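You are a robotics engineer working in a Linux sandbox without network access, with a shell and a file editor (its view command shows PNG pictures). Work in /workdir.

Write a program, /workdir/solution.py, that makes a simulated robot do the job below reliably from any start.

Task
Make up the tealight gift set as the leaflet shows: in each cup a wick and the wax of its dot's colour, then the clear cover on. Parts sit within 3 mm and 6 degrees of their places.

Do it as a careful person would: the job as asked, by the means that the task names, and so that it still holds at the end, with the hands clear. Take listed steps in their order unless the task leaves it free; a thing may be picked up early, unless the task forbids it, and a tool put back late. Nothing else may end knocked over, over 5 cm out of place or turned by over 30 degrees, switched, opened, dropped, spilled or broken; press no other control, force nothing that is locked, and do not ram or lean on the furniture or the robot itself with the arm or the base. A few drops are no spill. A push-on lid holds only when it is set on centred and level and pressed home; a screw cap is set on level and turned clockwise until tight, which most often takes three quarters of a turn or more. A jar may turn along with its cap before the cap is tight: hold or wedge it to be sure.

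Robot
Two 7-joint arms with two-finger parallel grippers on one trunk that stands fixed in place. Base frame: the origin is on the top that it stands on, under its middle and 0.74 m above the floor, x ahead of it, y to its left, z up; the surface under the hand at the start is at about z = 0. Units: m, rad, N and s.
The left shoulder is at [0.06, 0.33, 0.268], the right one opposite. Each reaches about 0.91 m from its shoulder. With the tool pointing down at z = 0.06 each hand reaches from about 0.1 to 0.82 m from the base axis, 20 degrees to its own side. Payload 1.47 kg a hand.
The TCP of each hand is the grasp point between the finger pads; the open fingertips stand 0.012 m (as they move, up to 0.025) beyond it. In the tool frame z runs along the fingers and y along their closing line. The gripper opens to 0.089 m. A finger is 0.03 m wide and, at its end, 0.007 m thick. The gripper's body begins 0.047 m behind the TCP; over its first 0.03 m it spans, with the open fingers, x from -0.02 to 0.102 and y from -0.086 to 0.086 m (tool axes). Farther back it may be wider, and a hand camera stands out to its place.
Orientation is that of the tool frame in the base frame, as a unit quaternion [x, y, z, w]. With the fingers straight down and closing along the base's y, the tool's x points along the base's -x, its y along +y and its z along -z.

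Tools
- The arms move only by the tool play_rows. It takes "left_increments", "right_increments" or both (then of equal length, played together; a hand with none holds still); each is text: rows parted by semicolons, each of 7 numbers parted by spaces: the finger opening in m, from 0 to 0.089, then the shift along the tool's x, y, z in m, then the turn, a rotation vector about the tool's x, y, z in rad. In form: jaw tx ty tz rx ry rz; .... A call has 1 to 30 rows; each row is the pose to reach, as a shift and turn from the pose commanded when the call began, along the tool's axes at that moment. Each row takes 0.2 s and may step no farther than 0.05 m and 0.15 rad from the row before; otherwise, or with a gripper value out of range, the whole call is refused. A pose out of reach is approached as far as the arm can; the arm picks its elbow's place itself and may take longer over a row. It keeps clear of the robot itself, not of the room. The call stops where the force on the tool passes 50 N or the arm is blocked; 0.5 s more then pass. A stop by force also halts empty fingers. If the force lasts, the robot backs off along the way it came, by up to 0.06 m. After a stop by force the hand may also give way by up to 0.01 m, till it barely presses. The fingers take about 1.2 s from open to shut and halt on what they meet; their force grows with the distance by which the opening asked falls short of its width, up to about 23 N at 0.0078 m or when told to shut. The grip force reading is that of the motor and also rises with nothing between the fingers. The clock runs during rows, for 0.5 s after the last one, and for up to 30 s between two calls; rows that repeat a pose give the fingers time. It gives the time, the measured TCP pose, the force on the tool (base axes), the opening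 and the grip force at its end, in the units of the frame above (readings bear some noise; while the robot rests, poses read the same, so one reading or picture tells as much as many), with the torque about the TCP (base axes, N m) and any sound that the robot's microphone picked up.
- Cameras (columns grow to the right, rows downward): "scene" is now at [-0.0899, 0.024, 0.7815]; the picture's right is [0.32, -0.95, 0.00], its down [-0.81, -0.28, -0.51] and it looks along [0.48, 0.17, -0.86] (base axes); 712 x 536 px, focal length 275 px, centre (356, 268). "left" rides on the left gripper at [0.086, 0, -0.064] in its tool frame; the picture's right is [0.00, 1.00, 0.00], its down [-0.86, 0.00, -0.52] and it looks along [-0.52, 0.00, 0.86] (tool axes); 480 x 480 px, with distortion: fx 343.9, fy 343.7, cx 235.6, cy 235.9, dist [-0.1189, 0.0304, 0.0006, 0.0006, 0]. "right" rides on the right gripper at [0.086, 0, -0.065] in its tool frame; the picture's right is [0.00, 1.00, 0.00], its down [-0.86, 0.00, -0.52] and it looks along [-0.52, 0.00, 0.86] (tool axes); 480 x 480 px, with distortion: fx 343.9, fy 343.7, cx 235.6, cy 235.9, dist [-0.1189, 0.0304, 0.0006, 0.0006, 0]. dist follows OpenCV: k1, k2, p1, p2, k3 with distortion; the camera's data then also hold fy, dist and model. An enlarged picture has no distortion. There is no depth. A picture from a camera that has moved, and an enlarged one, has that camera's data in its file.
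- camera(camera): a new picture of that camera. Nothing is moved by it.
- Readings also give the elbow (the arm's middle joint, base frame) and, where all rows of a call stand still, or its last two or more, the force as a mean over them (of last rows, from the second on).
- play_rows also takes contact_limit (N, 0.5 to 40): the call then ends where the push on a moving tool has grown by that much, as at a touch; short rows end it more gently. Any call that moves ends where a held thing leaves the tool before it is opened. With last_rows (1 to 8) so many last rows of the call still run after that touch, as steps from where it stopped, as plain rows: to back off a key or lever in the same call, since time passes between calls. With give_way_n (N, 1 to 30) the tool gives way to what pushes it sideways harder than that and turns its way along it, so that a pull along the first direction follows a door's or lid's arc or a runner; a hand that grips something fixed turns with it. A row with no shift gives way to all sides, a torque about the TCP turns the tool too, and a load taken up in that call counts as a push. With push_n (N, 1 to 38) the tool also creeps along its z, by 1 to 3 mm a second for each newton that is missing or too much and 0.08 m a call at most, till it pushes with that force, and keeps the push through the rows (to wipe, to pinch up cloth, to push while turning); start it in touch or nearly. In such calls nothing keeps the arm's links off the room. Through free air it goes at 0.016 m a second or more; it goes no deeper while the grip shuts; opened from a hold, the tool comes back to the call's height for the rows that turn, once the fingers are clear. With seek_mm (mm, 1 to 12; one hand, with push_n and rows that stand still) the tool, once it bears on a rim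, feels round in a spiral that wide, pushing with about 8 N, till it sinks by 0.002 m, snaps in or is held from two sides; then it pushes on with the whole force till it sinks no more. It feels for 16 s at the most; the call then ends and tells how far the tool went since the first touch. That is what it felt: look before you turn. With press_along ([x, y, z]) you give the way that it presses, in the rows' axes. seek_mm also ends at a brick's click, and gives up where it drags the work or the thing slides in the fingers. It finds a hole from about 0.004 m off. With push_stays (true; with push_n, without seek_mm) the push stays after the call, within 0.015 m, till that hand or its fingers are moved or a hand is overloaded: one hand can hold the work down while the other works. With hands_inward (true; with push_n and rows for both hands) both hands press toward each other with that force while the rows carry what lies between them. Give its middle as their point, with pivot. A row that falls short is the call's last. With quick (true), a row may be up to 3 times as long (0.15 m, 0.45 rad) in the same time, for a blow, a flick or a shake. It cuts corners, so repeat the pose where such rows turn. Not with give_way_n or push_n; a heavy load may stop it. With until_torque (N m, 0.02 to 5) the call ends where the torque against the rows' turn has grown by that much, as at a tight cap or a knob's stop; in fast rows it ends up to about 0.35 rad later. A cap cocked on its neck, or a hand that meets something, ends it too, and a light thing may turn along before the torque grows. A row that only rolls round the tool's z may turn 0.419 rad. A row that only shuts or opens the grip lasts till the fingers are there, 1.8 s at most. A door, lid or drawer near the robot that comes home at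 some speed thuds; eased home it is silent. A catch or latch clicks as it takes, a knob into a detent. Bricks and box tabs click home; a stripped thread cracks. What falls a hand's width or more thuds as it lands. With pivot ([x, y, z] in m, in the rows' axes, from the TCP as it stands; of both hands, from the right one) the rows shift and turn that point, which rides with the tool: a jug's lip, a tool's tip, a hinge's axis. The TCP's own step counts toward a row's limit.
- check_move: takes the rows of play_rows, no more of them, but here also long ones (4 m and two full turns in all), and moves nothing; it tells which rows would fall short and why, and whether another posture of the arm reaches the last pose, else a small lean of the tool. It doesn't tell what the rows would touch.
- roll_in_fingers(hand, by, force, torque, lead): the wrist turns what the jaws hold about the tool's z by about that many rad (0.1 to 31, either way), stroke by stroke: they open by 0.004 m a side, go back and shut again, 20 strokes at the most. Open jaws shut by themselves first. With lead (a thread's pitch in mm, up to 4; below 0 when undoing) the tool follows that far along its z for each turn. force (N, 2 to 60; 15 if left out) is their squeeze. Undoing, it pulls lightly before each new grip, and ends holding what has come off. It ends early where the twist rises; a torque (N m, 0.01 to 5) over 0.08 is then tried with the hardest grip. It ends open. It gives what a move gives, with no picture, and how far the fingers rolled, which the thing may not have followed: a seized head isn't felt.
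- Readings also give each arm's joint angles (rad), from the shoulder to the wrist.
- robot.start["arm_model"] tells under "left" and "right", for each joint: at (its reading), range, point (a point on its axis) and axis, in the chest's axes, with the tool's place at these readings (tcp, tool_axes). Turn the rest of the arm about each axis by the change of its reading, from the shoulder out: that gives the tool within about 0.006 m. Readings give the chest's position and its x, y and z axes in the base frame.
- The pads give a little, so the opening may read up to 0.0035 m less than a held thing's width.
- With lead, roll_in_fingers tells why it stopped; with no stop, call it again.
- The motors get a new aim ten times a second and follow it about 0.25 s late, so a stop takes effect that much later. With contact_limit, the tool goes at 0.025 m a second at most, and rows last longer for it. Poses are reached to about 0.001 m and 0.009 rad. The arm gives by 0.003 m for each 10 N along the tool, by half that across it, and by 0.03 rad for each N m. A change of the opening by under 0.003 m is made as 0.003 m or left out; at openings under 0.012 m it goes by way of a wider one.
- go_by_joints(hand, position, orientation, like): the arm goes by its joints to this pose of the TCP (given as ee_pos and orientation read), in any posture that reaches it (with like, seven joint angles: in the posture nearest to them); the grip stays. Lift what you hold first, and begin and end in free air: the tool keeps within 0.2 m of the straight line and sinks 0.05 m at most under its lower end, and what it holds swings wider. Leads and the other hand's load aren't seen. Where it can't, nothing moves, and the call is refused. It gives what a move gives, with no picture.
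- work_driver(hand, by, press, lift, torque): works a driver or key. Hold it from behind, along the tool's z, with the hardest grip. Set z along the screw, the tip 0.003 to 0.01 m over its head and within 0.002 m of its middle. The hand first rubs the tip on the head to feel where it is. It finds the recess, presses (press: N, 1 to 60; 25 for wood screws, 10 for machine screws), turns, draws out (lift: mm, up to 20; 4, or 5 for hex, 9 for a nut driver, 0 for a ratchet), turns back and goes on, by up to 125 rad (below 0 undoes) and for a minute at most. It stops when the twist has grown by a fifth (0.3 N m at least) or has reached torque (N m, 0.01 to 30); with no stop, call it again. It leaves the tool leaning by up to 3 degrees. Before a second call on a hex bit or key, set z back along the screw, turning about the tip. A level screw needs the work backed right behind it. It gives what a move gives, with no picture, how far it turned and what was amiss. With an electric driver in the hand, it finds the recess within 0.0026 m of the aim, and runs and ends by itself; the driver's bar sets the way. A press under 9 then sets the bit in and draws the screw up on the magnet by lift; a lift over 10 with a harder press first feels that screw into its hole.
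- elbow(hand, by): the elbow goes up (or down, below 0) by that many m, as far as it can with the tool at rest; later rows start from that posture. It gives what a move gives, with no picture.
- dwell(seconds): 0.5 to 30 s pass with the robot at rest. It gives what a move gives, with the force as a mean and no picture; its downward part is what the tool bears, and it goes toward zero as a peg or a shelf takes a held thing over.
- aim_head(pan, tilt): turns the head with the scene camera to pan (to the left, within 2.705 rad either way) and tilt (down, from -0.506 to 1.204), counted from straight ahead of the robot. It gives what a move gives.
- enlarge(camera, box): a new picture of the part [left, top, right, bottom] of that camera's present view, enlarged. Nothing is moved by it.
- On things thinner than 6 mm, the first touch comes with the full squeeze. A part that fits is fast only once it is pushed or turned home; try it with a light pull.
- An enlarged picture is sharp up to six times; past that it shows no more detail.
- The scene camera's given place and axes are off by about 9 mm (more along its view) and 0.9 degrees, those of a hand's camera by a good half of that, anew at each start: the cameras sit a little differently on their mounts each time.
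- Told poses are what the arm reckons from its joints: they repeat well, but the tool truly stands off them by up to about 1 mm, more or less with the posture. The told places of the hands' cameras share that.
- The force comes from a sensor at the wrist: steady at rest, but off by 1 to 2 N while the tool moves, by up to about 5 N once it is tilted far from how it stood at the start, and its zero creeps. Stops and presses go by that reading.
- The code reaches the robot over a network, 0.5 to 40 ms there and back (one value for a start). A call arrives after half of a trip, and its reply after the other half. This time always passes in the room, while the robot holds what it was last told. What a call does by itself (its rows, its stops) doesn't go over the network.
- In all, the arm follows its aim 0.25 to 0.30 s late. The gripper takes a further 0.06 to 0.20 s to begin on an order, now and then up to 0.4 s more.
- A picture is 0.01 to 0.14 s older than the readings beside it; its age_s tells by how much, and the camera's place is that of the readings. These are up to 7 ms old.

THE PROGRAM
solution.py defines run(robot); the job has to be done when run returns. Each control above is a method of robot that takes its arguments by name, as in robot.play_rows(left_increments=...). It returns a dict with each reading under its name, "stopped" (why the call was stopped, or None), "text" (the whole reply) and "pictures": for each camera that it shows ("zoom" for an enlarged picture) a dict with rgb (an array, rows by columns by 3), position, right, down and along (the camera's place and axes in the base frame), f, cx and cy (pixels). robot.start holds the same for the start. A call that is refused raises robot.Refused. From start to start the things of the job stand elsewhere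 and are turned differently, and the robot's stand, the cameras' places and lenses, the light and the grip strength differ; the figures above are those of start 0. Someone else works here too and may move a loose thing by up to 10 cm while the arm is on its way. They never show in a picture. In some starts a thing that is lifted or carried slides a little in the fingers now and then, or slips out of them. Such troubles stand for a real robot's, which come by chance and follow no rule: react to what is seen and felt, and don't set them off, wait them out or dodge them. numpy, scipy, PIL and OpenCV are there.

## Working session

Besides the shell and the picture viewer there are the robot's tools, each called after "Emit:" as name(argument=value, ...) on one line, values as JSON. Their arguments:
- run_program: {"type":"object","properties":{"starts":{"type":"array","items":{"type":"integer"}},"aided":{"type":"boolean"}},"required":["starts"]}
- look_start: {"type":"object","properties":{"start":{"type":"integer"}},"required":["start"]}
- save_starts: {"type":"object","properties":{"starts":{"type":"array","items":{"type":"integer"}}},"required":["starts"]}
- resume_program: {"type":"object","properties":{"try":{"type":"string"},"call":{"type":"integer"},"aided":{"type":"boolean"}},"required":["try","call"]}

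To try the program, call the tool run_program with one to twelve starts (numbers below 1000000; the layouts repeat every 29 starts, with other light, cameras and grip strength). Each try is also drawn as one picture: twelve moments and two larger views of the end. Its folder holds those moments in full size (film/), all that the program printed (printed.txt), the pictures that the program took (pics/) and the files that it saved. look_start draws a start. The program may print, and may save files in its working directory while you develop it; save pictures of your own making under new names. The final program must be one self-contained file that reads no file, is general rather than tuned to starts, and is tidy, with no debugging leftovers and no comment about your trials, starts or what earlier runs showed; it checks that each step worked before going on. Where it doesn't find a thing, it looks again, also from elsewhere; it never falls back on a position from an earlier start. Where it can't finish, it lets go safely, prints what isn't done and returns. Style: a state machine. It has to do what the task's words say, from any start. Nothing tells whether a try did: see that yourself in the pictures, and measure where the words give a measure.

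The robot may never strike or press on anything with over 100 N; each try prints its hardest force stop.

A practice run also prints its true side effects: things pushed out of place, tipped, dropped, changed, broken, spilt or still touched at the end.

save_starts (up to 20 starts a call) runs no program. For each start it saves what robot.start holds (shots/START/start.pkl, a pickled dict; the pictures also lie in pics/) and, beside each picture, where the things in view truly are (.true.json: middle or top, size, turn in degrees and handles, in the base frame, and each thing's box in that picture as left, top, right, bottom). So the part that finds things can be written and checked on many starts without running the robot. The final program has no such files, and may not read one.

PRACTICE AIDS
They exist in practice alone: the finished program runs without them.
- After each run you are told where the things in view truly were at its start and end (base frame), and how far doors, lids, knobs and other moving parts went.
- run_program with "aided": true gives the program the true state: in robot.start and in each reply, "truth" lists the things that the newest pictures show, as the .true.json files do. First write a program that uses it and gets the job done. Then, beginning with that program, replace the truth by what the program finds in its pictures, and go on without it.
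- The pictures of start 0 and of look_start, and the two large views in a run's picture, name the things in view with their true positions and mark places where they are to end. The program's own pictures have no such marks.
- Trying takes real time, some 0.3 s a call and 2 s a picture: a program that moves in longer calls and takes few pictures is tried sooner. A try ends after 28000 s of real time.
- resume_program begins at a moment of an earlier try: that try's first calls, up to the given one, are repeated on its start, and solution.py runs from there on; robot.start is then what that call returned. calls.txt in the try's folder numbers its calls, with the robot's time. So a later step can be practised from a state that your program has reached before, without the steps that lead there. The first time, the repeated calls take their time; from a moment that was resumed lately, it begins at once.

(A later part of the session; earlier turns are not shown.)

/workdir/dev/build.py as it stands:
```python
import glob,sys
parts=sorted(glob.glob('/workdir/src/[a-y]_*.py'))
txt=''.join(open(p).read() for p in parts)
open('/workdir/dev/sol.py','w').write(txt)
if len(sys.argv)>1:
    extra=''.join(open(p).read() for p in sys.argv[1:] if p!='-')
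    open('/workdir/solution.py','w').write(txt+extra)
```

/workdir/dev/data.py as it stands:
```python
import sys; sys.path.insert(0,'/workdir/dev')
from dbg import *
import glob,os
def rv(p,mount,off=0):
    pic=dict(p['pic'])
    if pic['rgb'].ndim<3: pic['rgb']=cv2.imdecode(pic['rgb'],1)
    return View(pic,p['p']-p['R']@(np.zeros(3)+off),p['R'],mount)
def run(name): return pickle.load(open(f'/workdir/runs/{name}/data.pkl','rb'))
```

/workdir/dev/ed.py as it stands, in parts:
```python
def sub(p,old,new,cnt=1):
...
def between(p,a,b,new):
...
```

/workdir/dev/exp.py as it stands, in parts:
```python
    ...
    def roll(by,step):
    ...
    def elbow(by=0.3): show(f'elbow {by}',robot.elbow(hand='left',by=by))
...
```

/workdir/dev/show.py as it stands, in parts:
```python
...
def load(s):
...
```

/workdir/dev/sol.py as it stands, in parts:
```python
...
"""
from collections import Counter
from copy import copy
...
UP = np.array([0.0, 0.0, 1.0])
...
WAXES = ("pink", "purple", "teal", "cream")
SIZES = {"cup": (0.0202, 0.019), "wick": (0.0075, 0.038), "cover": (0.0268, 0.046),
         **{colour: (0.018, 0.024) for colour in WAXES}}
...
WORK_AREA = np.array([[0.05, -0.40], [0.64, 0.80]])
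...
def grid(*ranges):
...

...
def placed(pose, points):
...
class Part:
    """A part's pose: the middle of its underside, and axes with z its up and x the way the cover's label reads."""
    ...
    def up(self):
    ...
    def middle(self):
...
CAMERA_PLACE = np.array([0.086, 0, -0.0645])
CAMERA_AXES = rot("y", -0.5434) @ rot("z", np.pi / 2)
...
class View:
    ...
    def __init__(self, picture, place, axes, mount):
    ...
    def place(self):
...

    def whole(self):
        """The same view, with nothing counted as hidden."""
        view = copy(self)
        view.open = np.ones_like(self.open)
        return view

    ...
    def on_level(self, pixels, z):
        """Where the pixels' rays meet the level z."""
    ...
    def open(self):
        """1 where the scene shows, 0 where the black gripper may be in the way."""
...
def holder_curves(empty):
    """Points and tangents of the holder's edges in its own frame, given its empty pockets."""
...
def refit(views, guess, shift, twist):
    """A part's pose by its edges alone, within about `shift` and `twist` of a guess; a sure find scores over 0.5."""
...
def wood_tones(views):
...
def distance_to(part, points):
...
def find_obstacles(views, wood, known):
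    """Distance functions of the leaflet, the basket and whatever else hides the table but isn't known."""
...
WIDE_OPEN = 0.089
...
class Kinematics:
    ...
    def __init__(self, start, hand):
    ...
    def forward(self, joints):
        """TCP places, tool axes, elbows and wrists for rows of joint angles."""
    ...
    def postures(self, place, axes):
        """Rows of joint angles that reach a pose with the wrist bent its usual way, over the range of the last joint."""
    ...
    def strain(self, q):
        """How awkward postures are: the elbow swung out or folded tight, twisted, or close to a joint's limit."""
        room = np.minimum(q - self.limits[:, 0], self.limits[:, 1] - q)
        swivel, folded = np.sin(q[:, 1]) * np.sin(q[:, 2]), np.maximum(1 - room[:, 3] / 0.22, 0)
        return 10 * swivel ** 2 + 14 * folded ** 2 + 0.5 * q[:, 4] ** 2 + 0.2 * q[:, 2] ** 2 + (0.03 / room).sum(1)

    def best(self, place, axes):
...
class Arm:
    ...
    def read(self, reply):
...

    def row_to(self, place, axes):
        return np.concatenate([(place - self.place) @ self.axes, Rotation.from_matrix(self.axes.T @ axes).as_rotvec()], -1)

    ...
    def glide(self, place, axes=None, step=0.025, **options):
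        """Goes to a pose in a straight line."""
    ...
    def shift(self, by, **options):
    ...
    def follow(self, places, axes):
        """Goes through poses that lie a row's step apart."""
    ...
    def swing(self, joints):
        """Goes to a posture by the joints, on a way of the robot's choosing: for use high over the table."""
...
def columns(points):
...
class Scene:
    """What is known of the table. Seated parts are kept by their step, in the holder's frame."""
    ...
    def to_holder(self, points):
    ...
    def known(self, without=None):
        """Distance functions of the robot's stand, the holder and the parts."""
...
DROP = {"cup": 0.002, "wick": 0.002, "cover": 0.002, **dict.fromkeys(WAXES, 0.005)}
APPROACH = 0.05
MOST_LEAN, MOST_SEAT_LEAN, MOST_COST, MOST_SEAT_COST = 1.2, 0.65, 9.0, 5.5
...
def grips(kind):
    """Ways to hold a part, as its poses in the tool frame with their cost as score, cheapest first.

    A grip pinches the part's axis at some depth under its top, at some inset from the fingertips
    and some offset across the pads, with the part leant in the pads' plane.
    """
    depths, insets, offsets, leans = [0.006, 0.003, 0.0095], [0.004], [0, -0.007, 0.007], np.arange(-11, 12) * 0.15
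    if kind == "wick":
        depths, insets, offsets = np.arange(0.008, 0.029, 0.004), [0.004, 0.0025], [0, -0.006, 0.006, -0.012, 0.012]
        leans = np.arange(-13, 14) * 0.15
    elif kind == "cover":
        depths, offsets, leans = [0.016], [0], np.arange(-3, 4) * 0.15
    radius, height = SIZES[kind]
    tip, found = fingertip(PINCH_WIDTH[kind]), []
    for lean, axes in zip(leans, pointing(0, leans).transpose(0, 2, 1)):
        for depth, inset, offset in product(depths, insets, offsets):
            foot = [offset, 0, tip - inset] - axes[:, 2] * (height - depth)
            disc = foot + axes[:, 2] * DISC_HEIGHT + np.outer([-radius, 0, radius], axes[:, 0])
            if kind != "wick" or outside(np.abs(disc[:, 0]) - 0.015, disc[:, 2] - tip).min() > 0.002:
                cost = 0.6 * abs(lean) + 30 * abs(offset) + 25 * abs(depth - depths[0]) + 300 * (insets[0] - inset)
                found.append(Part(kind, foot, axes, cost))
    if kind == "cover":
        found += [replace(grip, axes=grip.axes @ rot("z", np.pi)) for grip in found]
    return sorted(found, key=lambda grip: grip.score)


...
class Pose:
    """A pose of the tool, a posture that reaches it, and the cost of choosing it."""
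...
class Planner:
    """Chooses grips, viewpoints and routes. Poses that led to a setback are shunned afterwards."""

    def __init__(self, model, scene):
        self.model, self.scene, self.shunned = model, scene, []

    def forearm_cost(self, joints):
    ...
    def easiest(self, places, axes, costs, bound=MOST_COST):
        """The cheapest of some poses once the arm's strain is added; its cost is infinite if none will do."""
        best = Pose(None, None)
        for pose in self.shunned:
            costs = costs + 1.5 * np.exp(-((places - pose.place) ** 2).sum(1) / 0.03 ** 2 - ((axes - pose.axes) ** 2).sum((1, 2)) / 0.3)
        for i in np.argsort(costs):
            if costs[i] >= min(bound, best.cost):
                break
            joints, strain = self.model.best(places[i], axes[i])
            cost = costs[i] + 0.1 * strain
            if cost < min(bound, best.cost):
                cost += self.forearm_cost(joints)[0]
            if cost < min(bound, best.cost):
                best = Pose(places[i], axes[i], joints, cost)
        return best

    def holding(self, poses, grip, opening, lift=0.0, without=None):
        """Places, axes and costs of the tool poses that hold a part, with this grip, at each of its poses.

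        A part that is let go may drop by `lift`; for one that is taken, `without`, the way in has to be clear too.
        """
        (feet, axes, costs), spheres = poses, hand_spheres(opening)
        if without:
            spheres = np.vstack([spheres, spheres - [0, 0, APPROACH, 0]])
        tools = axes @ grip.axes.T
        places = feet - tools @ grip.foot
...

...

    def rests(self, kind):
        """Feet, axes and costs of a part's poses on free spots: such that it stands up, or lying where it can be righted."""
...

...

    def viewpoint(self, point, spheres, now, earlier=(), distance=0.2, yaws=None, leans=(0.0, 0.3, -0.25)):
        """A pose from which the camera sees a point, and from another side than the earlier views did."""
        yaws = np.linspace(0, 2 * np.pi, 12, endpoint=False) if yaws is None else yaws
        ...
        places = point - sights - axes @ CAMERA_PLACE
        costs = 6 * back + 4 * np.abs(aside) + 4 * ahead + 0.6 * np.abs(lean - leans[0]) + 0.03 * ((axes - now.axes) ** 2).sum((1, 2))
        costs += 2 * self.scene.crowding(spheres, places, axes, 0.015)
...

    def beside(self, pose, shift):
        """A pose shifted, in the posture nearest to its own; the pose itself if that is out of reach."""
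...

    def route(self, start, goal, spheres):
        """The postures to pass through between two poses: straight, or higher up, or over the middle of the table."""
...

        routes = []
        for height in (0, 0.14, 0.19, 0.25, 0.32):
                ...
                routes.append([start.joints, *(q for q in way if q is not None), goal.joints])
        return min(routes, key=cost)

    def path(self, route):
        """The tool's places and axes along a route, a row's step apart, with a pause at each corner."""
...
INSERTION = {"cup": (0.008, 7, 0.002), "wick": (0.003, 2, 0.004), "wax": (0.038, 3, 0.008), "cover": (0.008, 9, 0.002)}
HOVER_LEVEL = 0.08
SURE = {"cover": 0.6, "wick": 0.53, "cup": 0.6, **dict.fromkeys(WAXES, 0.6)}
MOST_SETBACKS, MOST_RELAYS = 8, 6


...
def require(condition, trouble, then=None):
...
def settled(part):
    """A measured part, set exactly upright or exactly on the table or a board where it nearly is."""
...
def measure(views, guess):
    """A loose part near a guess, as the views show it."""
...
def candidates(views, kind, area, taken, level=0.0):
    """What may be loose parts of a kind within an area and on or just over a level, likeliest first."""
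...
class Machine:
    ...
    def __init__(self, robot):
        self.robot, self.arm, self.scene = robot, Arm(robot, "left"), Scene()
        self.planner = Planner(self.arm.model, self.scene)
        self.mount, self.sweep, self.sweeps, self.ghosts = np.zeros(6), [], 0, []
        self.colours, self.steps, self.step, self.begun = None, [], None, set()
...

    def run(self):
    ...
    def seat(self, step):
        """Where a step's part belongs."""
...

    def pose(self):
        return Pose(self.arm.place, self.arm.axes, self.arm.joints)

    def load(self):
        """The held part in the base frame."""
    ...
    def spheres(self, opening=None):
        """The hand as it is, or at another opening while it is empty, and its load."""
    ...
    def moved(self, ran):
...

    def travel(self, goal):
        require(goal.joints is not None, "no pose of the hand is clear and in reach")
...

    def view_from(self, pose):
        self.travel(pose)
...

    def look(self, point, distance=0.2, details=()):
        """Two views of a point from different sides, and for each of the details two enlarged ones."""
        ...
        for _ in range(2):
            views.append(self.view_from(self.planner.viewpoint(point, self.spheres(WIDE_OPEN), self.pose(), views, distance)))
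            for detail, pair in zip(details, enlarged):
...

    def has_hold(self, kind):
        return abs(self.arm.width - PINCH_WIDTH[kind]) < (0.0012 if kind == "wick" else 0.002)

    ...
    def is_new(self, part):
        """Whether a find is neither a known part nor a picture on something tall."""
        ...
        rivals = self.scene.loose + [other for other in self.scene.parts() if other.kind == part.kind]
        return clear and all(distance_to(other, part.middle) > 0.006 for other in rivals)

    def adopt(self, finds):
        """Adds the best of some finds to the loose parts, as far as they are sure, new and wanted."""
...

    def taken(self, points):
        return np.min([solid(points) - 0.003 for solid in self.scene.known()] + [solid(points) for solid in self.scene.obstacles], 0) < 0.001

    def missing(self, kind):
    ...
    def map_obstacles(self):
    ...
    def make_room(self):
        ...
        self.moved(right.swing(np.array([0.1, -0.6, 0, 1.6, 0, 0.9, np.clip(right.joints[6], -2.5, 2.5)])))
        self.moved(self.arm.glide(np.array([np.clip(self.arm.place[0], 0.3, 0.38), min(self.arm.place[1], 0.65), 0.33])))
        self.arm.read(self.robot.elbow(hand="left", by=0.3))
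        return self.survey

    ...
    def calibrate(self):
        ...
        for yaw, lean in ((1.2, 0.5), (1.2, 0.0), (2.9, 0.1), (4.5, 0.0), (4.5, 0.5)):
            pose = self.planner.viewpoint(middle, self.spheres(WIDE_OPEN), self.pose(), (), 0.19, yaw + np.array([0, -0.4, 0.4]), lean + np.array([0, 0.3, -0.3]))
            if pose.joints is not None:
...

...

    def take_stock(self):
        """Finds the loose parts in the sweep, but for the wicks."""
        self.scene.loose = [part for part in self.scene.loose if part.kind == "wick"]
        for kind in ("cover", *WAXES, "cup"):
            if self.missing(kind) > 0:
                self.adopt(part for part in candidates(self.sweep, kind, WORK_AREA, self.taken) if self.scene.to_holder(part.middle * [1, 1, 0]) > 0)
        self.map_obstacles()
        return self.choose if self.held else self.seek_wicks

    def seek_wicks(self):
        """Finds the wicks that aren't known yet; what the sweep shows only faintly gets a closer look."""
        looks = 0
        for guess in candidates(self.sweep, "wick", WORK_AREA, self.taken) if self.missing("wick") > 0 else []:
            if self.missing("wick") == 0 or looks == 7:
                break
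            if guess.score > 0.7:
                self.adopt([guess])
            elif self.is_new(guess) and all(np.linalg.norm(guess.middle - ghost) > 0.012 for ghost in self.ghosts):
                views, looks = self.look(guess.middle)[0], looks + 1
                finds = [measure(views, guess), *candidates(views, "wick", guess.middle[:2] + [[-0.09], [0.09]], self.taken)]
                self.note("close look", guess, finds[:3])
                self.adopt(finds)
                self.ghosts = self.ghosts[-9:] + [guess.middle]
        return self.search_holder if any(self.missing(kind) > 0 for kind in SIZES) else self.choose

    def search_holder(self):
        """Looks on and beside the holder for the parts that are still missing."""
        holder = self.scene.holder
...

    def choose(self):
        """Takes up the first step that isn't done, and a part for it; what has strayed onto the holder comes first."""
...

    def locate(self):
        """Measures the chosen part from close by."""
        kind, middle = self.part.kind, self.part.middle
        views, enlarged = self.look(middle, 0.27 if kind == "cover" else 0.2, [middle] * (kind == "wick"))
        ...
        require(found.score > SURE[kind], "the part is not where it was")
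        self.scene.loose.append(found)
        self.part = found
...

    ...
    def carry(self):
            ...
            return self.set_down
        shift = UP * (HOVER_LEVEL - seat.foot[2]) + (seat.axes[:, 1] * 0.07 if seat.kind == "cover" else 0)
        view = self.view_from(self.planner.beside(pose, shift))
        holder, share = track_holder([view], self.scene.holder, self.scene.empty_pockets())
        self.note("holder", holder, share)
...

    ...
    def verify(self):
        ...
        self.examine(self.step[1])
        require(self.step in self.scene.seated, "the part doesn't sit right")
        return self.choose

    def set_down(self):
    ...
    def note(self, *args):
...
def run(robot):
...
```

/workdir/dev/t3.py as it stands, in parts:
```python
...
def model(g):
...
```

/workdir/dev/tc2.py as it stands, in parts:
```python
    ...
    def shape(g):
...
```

View /workdir/dev/m.png

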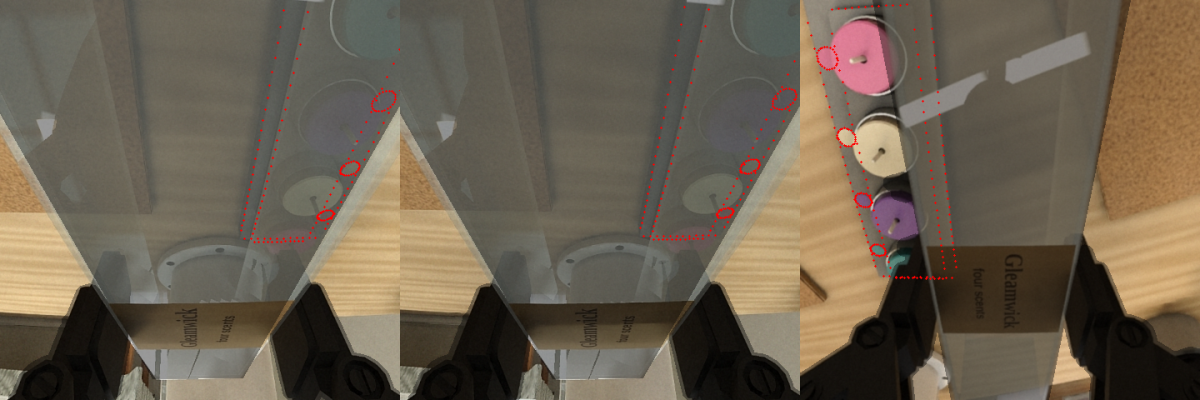

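```bash
cd /workdir && cp -r src dev/src_bak5 && cd dev && cat ed.py && python3 - <<'EOF'
from ed import *
# --- views: rays through tall things
sub('b_view','''    def whole(self):''','''    def past(self, solids):
        """The same view, with all counted as hidden that tall solids hide of the table."""
        view = copy(self)
        pixels = grid(*(np.linspace(2, n - 2, 120) for n in self.size))
        rays = np.array([self.on_level(pixels, z) for z in (0.05, 0.065, 0.085, 0.11, 0.14, 0.18)])
        clear = np.min([solid(rays) for solid in solids], (0, 1)) > 0.003
        view.open = self.open * cv2.resize(np.float32(clear.reshape(120, 120).T), self.open.shape[::-1])
        return view

    def whole(self):''')
# --- arm
sub('k_arm','''        """How awkward postures are: the elbow swung out or folded tight, twisted, or close to a joint's limit."""''','''        """How awkward postures are: the elbow swung out or folded tight, twisted, or close to a joint's limit."""''')
sub('k_arm','''        return 10 * swivel ** 2 + 14 * folded ** 2 + 0.5 * q[:, 4] ** 2 + 0.2 * q[:, 2] ** 2 + (0.03 / room).sum(1)
''','''        twist = 0.5 * q[:, 4] ** 2 + 0.2 * q[:, 2] ** 2 + 8 * np.maximum(np.abs(q[:, 6]) - 1.9, 0) ** 2
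        return 10 * swivel ** 2 + 14 * folded ** 2 + twist + (0.03 / room).sum(1)
''')
sub('k_arm','''    def row_to(self''','''    def easy_joints(self):
        """The easy posture that reaches the present pose with about the present roll."""
        options = self.model.postures(self.place, self.axes)
        if not len(options):
            return self.joints
        return options[(self.model.strain(options) + 3 * (options[:, 6] - self.joints[6]) ** 2).argmin()]

    def raise_elbow(self):
        """Brings the elbow up where it has sunk under that of the easy posture."""
        sunk = np.subtract(*self.model.forward([self.easy_joints(), self.joints])[2][:, 2])
        if sunk > 0.025:
            self.read(self.robot.elbow(hand=self.hand, by=float(sunk)))

    def row_to(self''')
# --- planner
sub('l_plan','''    def __init__(self, model, scene):
        self.model, self.scene, self.shunned = model, scene, []
''','''    def __init__(self, arm, scene):
        self.arm, self.model, self.scene, self.shunned = arm, arm.model, scene, []
''')
between('l_plan','''        best = Pose(None, None)
        for pose in self.shunned:''','''    def holding(''','''        best, dislike = Pose(None, None), np.zeros(len(costs))
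        for pose in self.shunned:
            dislike += 1.5 * np.exp(-((places - pose.place) ** 2).sum(1) / 0.03 ** 2 - ((axes - pose.axes) ** 2).sum((1, 2)) / 0.3)
        for i in np.argsort(costs + dislike):
            limit = min(bound, best.cost - dislike[i])
            joints, strain = self.model.best(places[i], axes[i]) if costs[i] < limit else (None, np.inf)
            cost = costs[i] + 0.1 * strain
            if cost < limit:
                cost += self.forearm_cost(joints)[0] + 0.06 * abs(joints[6] - self.arm.joints[6])
            if cost < limit:
                best = Pose(places[i], axes[i], joints, cost + dislike[i])
        return best

''')
sub('l_plan','''    def rests(self, kind):''','''    def hovering(self, pose, seat, grip, spheres):
        """A pose over a seating pose; beside it for the cover, where the camera sees most of the holder past it."""
        lift = UP * (HOVER_LEVEL - seat.foot[2])
        if seat.kind != "cover":
            return self.beside(pose, lift)
        shifts = lift + grid([-0.04, 0, 0.04], [-0.15, -0.12, 0.08, 0.11, 0.14], [0, 0.03]) @ seat.axes.T
        places, axes = pose.place + shifts, np.tile(pose.axes, (len(shifts), 1, 1))
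        sights = (placed(self.scene.holder, holder_curves([])[0]) - places[:, None]) @ pose.axes - CAMERA_PLACE
        hidden = distance_to(grip, CAMERA_PLACE + np.multiply.outer(np.linspace(0.1, 0.8, 15), sights)).min(0) < 0.003
        sights = sights @ CAMERA_AXES
        shown = ~hidden & (np.abs(sights[..., :2]).max(2) < 0.68 * sights[..., 2])
        costs = 4 * (1 - shown.mean(1)) + 3 * np.linalg.norm(shifts - lift, axis=1)
        return self.easiest(places, axes, costs + self.scene.crowding(spheres, places, axes, 0.008))

    def rests(self, kind):''')
sub('l_plan','''        depths, offsets, leans = [0.016], [0], np.arange(-3, 4) * 0.15''','''        depths, offsets, leans = [0.016], [0], np.arange(-1, 4) * 0.15''')
sub('l_plan','''APPROACH = 0.05''','''APPROACH, HOVER_LEVEL = 0.05, 0.08''')
sub('m_machine','''HOVER_LEVEL = 0.08
''','')
between('l_plan','''    def viewpoint(''','''        """A pose from which''','''    def viewpoint(self, point, spheres, earlier=(), distance=0.2, yaws=None, leans=(0.0, 0.3, -0.25)):
''')
sub('l_plan','''0.03 * ((axes - now.axes) ** 2).sum((1, 2))''','''0.02 * ((axes - self.arm.axes) ** 2).sum((1, 2))''')
between('l_plan','''    def route(self''','''        routes = []''','''    def route(self, goal, spheres):
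        """The postures to pass through to a pose: straight, or higher up, or over the middle of the table; None if none is clear."""
        def rating(route):
            steps = np.vstack([np.linspace(a, b, int(np.abs(b - a).max() / 0.05) + 3) for a, b in zip(route, route[1:])])
            crowding = self.scene.crowding(spheres, *self.model.forward(steps)[:2], 0.012) + self.forearm_cost(steps)
            if crowding.max() > max(crowding[0], crowding[-1]) + MOST_COST:
                return np.inf
            return np.sum(crowding[1:] * np.abs(np.diff(steps, axis=0)).max(1)) * 10 + crowding.max() + 0.3 * len(route)

        start = Pose(self.arm.place, self.arm.axes, self.arm.easy_joints())
''')
sub('l_plan','''        return min(routes, key=cost)''','''        ratings = [rating(route) for route in routes]
        return routes[np.argmin(ratings)] if np.isfinite(min(ratings)) else None''')
# --- machine
sub('m_machine','Planner(self.arm.model, self.scene)','Planner(self.arm, self.scene)')
sub('m_machine','''    def pose(self):
        return Pose(self.arm.place, self.arm.axes, self.arm.joints)

''','')
between('m_machine','''    def travel(self, goal):''','''    def view_from(''','''    def rise(self):
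        """Lifts the hand high over the middle of the table."""
        arm = self.arm
        self.moved(arm.shift(UP * max(0.2 - arm.place[2], 0)))
        self.moved(arm.glide(np.array([np.clip(arm.place[0], 0.3, 0.36), min(arm.place[1], 0.65), 0.33])))
        arm.raise_elbow()

    def travel(self, goal):
        """Takes the hand to a pose on a clear way, after easing the arm where it has wound itself up."""
        require(goal.joints is not None, "no pose of the hand is clear and in reach")
        self.goal = goal
        self.arm.raise_elbow()
        if abs(self.arm.joints[2]) > TWISTED:
            self.rise()
            self.moved(self.arm.swing(self.arm.easy_joints()))
        route = self.planner.route(goal, self.spheres())
        if route is None:
            self.rise()
            route = self.planner.route(goal, self.spheres())
        require(route is not None, "there is no clear way")
        self.moved(self.arm.follow(*self.planner.path(route)))
        self.arm.raise_elbow()
        require(not self.held or self.has_hold(self.held.kind), "the part slipped out")

''')
sub('m_machine','''MOST_SETBACKS, MOST_RELAYS = 8, 6''','''MOST_SETBACKS, MOST_RELAYS = 8, 6
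TWISTED = 1.75''')
sub('m_machine','self.spheres(WIDE_OPEN), self.pose(), views, distance)','self.spheres(WIDE_OPEN), views, distance)')
sub('m_machine','self.spheres(WIDE_OPEN), self.pose(), (), 0.19','self.spheres(WIDE_OPEN), (), 0.19')
sub('m_machine','''        self.moved(self.arm.glide(np.array([np.clip(self.arm.place[0], 0.3, 0.38), min(self.arm.place[1], 0.65), 0.33])))
        self.arm.read(self.robot.elbow(hand="left", by=0.3))
''','''        self.rise()
''')
sub('m_machine','''        shift = UP * (HOVER_LEVEL - seat.foot[2]) + (seat.axes[:, 1] * 0.07 if seat.kind == "cover" else 0)
        view = self.view_from(self.planner.beside(pose, shift))
''','''        view = self.view_from(self.planner.hovering(pose, seat, self.held, self.spheres()))
''')
sub('m_machine','''        require(self.step in self.scene.seated, "the part doesn't sit right")
''','''        require(self.step in self.scene.seated, "the part doesn't sit right")
        self.planner.shunned.clear()
''')
sub('m_machine','''    def has_hold(self, kind):''','''    def closely(self, guess):
        """A loose part near a guess as two views from close by show it, and those views."""
        details = [guess.middle] * (guess.kind == "wick")
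        views, enlarged = self.look(guess.middle, 0.27 if guess.kind == "cover" else 0.2, details)
        found = measure(views, guess)
        for pair in enlarged:
            found = settled(refit(pair, measure(pair, found), 0.002, 0.08))
        return found, views

    def has_hold(self, kind):''')
sub('m_machine','''        return clear and all(distance_to(other, part.middle) > 0.006 for other in rivals)
''','''        core = np.linspace(part.foot, part.top, 20)
        return clear and all(distance_to(other, part.middle) > 0.006 and distance_to(other, core).min() > 0 for other in rivals)
''')
sub('m_machine','''    def taken(self, points):''','''    def confirm(self, guesses, looks):
        """Looks closely at the likeliest guesses at missing parts, and round them for wicks; adopts what proves true."""
        while guesses and looks:
            guesses.sort(key=lambda part: part.score)
            guess = guesses.pop()
            fresh = self.is_new(guess) and all(np.linalg.norm(guess.middle - seen) > 0.012 for seen in self.looked_at)
            if fresh and guess.score > FAINT and self.missing(guess.kind) > 0:
                (found, views), looks = self.closely(guess), looks - 1
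                self.note("close look", guess, found)
                self.looked_at.append(guess.middle)
                self.adopt([found])
                guesses += self.wicks_in(views, guess.middle[:2] + [[-0.09], [0.09]])

    def wicks_in(self, views, area):
        if self.missing("wick") <= 0:
            return []
        return candidates([view.past(self.scene.obstacles) for view in views], "wick", area, self.taken)

    def taken(self, points):''')
sub('m_machine','''self.mount, self.sweep, self.sweeps, self.ghosts = np.zeros(6), [], 0, []''','''self.mount, self.sweep, self.sweeps, self.looked_at = np.zeros(6), [], 0, deque(maxlen=10)''')
sub('a_head','from collections import Counter','from collections import Counter, deque')
sub('m_machine','''MOST_SETBACKS, MOST''','''PLAIN_WICK, FAINT = 0.7, 0.3
MOST_SETBACKS, MOST''')
between('m_machine','''    def take_stock(self):''','''    def choose(self):''','''    def take_stock(self):
        """Finds the loose parts in the sweep; what it shows only faintly gets a closer look."""
        self.scene.loose, guesses = [part for part in self.scene.loose if part.kind == "wick"], []
        for kind in ("cover", *WAXES, "cup"):
            if self.missing(kind) > 0:
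                guesses += [part for part in candidates(self.sweep, kind, WORK_AREA, self.taken)
                            if self.scene.to_holder(part.middle * [1, 1, 0]) > 0]
                self.adopt(part for part in guesses if part.kind == kind)
        self.map_obstacles()
        if self.held:
            return self.choose
        guesses += self.wicks_in(self.sweep, WORK_AREA)
        self.adopt(part for part in guesses if part.score > PLAIN_WICK)
        self.confirm(guesses, 7)
        return self.search_holder if any(self.missing(kind) > 0 for kind in SIZES) else self.choose

    def search_holder(self):
        """Looks on and beside the holder for the parts that are still missing."""
        holder = self.scene.holder
        views = [view for x in (-0.05, 0.05) for view in self.look(placed(holder, [x, 0, 0.03]), 0.22)[0]]
        guesses = [part for kind in SIZES if self.missing(kind) > 0 for level in (0, 0.016, 0.028, 0.04)
                   for part in candidates(views, kind, holder[:2] + [[-0.14], [0.14]], lambda points: columns(points) < 0, level)]
        self.note("on holder", sorted(guesses, key=lambda part: -part.score)[:4])
        self.confirm([part for part in guesses if part.score > 0.5], 3)
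        return self.choose

''')
between('m_machine','''        kind, middle = self.part.kind, self.part.middle''','''        self.scene.loose.append(found)''','''        found = self.closely(self.part)[0]
        self.scene.loose.remove(self.part)
        self.note("located", found)
        require(found.score > SURE[found.kind], "the part is not where it was")
''')
sub('m_machine','"wick": 0.53','"wick": 0.55')
EOF
python3 build.py; cd ..; cat dev/tplan.py; cat > dev/t146.py <<'EOF'
from data import *
import sol
from show import mont
D=run('014_start146'); mount=D['mount']
sv=[d for d in D['data'] if d['state']=='survey']
for n in range(4):
    views=[rv(p,mount) for p in sv[n]['pics']]
    sw=[d for d in D['data'] if d['state']=='seek_wicks'][n]
    sc=Scene(holder=sw['holder'],loose=[Part(*p) for p in sw['loose'] if p[0]!='wick'])
    wood=wood_tones(views); known=sc.known()
    obs=find_obstacles(views,wood,lambda points: np.min([s(points) for s in known],0))
    taken=lambda points: np.min([s(points)-0.003 for s in known]+[s(points) for s in obs],0)<0.001
    t=time.time(); V=[v.past(obs) for v in views]; print(time.time()-t)
    for g in candidates(V,'wick',WORK_AREA,taken)[:9]: print(g.middle,np.degrees(g.tilt).round(),round(g.score,2))
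EOF
cd dev; python3 t146.py
```

```text
def sub(p,old,new,cnt=1):
    p='/workdir/src/'+p; s=open(p).read(); assert s.count(old)>=1,(p,old); open(p,'w').write(s.replace(old,new,cnt))
def between(p,a,b,new):
    p='/workdir/src/'+p; s=open(p).read(); i=s.index(a); j=s.index(b,i) if b else len(s); open(p,'w').write(s[:i]+new+s[j:])
import sys; sys.path.insert(0,'dev')
from dbg import *
import os
np.set_printoptions(precision=2)
C={int(k[9:]):v[:2] for k,v in pickle.load(open('dev/cal2.pkl','rb')).items() if k.startswith('008')}
cv2.setNumThreads(1)
def scene_of(s):
    f=f'dev/scene{s}.pkl'; D=show.load(s); mount,h=C[s]
    if not os.path.exists(f):
        P=[]
        for t in D['things']:
            k=KINDS.get(t['name'])
            if not k: continue
            c=np.array(t['centre'])
            if k=='cover': P.append((k,c-UP*0.023,rot('z',np.radians(t['yaw']))))
            elif not t['tilt']: P.append((k,c-UP*SIZES[k][1]/2,np.eye(3)))
            else:
                W=[View(d['pic'],mount) for d in D['data'] if d['tag']=='part' and d['extra']['centre']==t['centre']] or V
                if k=='wick': p=max((fit_wick(W,g) for g in wick_guesses(W,c[:2]+np.array([[-.035,-.035],[.035,.035]]),3,lambda p:p[...,0]<0)),key=lambda p:p.score-5*np.linalg.norm(p.middle-c))
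                else: p=max((fit_round(W,kk,c[:2]) for kk in ([k] if k=='cup' else WAXES)),key=lambda p:p.score)
                p=settled(p); P.append((k,p.foot,p.axes))
        pickle.dump(P,open(f,'wb'))
    sc=Scene(np.r_[h,0]); sc.loose=[Part(*p) for p in pickle.load(open(f,'rb'))]
    for t in D['things']:
        pose=np.r_[t['centre'][:2],np.radians(t['yaw'])]
        if 'board' in t['name']: sc.boards.append((pose,t['size'][0]/2,t['size'][1]/2))
    T={n:[np.r_[t['centre'][:2],np.radians(t['yaw'])] for t in D['things'] if n in t['name']][0] for n in('leaflet','basket')}
    ya=T['basket'].copy()
    sc.obstacles=[heap(T['leaflet']+[0.004,0,0],*np.add(LEAFLET,0.007),0,LEAFLET_TOP/LEAFLET[1],LEAFLET_TOP+0.01),heap(T['basket'],*np.add(BASKET,0.001),BASKET_RIM+0.002,1.3,BASKET_LOAD)]
    return D,sc
def gdesc(g): return f'lean{np.degrees(np.arctan2(g.up[0],-g.up[2])):.0f}'
class FV:
    def __init__(s,p): s.place=p.place+p.axes@CAMERA_PLACE
def looks(pl,point):
    now=Pose(np.array([.3,.3,.2]),pointing(np.pi)); V=[]; c=[]
    for _ in range(2):
        now=pl.viewpoint(point,hand_spheres(WIDE_OPEN),now,V); c.append(now.cost)
        if now.joints is None: return 'NO VIEW '
        V.append(FV(now))
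    a=np.arccos(unit(V[0].place-point)@unit(V[1].place-point))
    return f'VIEW c{c[0]:.1f},{c[1]:.1f} a{a:.2f} ' if a<0.55 or max(c)>3 else ''
def job(s):
    D,sc=scene_of(s); pl=Planner(Kinematics(D['start'],'left'),sc); out=[f'--- {s} {sc.holder}']
    order=np.argsort(columns(placed(sc.holder,POCKETS)))
    for k,layer in (('cup','cup'),('wick','wick'),('cream','wax'),('cover','cover')):
        for i,p in zip(order,sorted([p for p in sc.loose if p.kind==k],key=lambda p:p.tilt)):
            t=time.time(); seat=Part(k,np.array([0 if k=='cover' else POCKET_X[i],0,SEAT_LEVEL[layer]])); sw=seat.out_of(*frame_of(sc.holder))
            pose=pl.picking(p,sw); line=f'{k} {(p.middle*1000).round().astype(int)} t{np.degrees(p.tilt):.0f} '+looks(pl,p.middle)+(looks(pl,sw.middle) if k=='cup' else '')
            if pose.joints is not None:
                g=squeezed(p.into(pose.place,pose.axes)); sc.loose.remove(p)
                line+=f'pick tool{np.degrees(np.arccos(-pose.axes[2,2])):.0f} c{pose.cost:.1f} q{pose.joints[3]:.2f} {gdesc(g)} top{(g.top[::2]*1000).round()} '
                q=pl.seating(sw,g)
                if q.joints is None:
                    q=pl.setting_down(pl.rests(k),g)
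                    line+='NO RELAY' if q.joints is None else f'relay tool{np.degrees(np.arccos(-q.axes[2,2])):.0f} c{q.cost:.1f} tilt{np.degrees(g.out_of(q.place,q.axes).tilt):.0f}'
                else: line+=f'seat c{q.cost:.1f} q{q.joints[3]:.2f}'
            else: line+='NO PICK'; q=pose
            sc.seated[(layer,i)]=seat
            if 'seat' not in line or 'VIEW' in line or q.cost>2.5 or pose.cost>2 or max(q.joints[3],pose.joints[3])>3.06 or abs(g.up[0])>0.5: out.append(line+f' {time.time()-t:.0f}s')
    return out
if __name__=='__main__':
    import multiprocessing as mp
    with mp.Pool(2) as pool:
        for o in pool.imap(job,[int(a) for a in sys.argv[1:]] or list(C)): print('\n'.join(o),flush=True)Traceback (most recent call last):
  File "<stdin>", line 3, in <module>
  File "/workdir/dev/ed.py", line 2, in sub
    p='/workdir/src/'+p; s=open(p).read(); assert s.count(old)>=1,(p,old); open(p,'w').write(s.replace(old,new,cnt))
                           ~~~~^^^
FileNotFoundError: [Errno 2] No such file or directory: '/workdir/src/b_view'
Traceback (most recent call last):
  File "/workdir/dev/t146.py", line 13, in <module>
    t=time.time(); V=[v.past(obs) for v in views]; print(time.time()-t)
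                      ^^^^^^
AttributeError: 'View' object has no attribute 'past'
```

```bash
cd /workdir/dev && sed -i "s#p='/workdir/src/'+p;#p='/workdir/src/'+p.replace('.py','')+'.py';#" ed.py; ls -t /tmp/bash_jobs.$UID/ | head -3; d=$(ls -td /tmp/bash_jobs.$UID/* | sed -n 2p); ls -la $d
```

```text
82fe28ec35e9
total 3812
drwxr-xr-x 7 agent agent    4096 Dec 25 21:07 .
drwxr-xr-x 8 agent agent    4096 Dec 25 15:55 ..
-rw-r--r-- 1 agent agent    2615 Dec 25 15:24 base.py
-rw-r--r-- 1 agent agent     293 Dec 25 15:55 build.py
-rw-r--r-- 1 agent agent    1754 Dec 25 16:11 cal.pkl
-rw-r--r-- 1 agent agent    3755 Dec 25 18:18 cal2.pkl
-rw-r--r-- 1 agent agent    9691 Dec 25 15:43 collect.py
-rw-r--r-- 1 agent agent     334 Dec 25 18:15 data.py
-rw-r--r-- 1 agent agent    1051 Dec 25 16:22 dbg.py
-rw-r--r-- 1 agent agent     340 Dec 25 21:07 ed.py
-rw-r--r-- 1 agent agent    1451 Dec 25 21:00 exp.py
-rw-r--r-- 1 agent agent    3249 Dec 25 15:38 kin.py
-rw-r--r-- 1 agent agent     483 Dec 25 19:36 lg.py
-rw-r--r-- 1 agent agent  641696 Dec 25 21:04 m.png
-rw-r--r-- 1 agent agent   70237 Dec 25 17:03 m1.png
-rw-r--r-- 1 agent agent 1714130 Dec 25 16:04 m2.png
-rw-r--r-- 1 agent agent  944917 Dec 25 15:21 m3.png
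-rw-r--r-- 1 agent agent     503 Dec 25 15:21 mont.py
-rw-r--r-- 1 agent agent    1590 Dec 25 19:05 out.txt
-rw-r--r-- 1 agent agent    2249 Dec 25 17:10 scene1.pkl
-rw-r--r-- 1 agent agent    2249 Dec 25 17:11 scene10.pkl
-rw-r--r-- 1 agent agent    2249 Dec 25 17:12 scene11.pkl
-rw-r--r-- 1 agent agent    2249 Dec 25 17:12 scene13.pkl
-rw-r--r-- 1 agent agent    2249 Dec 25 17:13 scene15.pkl
-rw-r--r-- 1 agent agent    2249 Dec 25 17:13 scene21.pkl
-rw-r--r-- 1 agent agent    2249 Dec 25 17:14 scene22.pkl
-rw-r--r-- 1 agent agent    2249 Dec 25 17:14 scene24.pkl
-rw-r--r-- 1 agent agent    2249 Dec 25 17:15 scene25.pkl
-rw-r--r-- 1 agent agent    2249 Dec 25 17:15 scene27.pkl
-rw-r--r-- 1 agent agent    2249 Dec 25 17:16 scene28.pkl
-rw-r--r-- 1 agent agent    2249 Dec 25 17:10 scene9.pkl
-rw-r--r-- 1 agent agent     799 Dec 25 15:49 show.py
-rw-r--r-- 1 agent agent   98743 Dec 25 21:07 sol.py
-rw-r--r-- 1 agent agent   94356 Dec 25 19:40 sol_old.py
-rw-r--r-- 1 agent agent    5353 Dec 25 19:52 spy.py
drwxr-xr-x 2 agent agent    4096 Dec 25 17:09 src_bak1
drwxr-xr-x 2 agent agent    4096 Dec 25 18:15 src_bak2
drwxr-xr-x 2 agent agent    4096 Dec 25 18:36 src_bak3
drwxr-xr-x 2 agent agent    4096 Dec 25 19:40 src_bak4
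drwxr-xr-x 2 agent agent    4096 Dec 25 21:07 src_bak5
-rw-r--r-- 1 agent agent    1094 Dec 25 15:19 summ.py
-rw-r--r-- 1 agent agent     478 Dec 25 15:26 t1.py
-rw-r--r-- 1 agent agent     775 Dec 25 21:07 t146.py
-rw-r--r-- 1 agent agent     668 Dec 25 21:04 t166.py
-rw-r--r-- 1 agent agent    2157 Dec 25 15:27 t2.py
-rw-r--r-- 1 agent agent    2437 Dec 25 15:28 t3.py
-rw-r--r-- 1 agent agent    6415 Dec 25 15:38 t4.py
-rw-r--r-- 1 agent agent      92 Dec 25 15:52 t5.py
-rw-r--r-- 1 agent agent    1088 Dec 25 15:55 tc.py
-rw-r--r-- 1 agent agent    1644 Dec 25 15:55 tc2.py
-rw-r--r-- 1 agent agent    1870 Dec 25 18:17 tcal.py
-rw-r--r-- 1 agent agent    1756 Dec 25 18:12 tcam.py
-rw-r--r-- 1 agent agent     550 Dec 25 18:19 tcup.py
-rw-r--r-- 1 agent agent    1401 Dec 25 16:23 tf.py
-rw-r--r-- 1 agent agent    1240 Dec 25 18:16 tfo.py
-rw-r--r-- 1 agent agent    1766 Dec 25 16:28 tg.py
-rw-r--r-- 1 agent agent    1207 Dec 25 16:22 th.py
-rw-r--r-- 1 agent agent    2049 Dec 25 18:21 theld.py
-rw-r--r-- 1 agent agent     681 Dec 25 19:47 tly.py
-rw-r--r-- 1 agent agent    1154 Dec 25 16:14 tp.py
-rw-r--r-- 1 agent agent     571 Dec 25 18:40 tpath.py
-rw-r--r-- 1 agent agent    4119 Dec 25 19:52 tplan.py
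-rw-r--r-- 1 agent agent     669 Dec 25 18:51 tq.py
-rw-r--r-- 1 agent agent    2009 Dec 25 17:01 tr.py
-rw-r--r-- 1 agent agent    1181 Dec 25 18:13 tslide.py
-rw-r--r-- 1 agent agent    2694 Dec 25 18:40 tstock.py
-rw-r--r-- 1 agent agent     950 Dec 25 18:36 tver.py
-rw-r--r-- 1 agent agent    1597 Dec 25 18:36 tver2.py
-rw-r--r-- 1 agent agent     864 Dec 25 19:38 tver3.py
-rw-r--r-- 1 agent agent    2050 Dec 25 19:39 tver4.py
-rw-r--r-- 1 agent agent    1383 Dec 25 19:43 tver5.py
-rw-r--r-- 1 agent agent     890 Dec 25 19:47 tver6.py
-rw-r--r-- 1 agent agent    1299 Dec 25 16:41 tw.py
-rw-r--r-- 1 agent agent     968 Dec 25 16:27 tw2.py
-rw-r--r-- 1 agent agent     851 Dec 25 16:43 tw3.py
-rw-r--r-- 1 agent agent     527 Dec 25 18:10 twall.py
-rw-r--r-- 1 agent agent     852 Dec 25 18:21 twick.py
-rw-r--r-- 1 agent agent    2492 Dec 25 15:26 vis.py
-rw-r--r-- 1 agent agent    5611 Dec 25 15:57 x1.py
```

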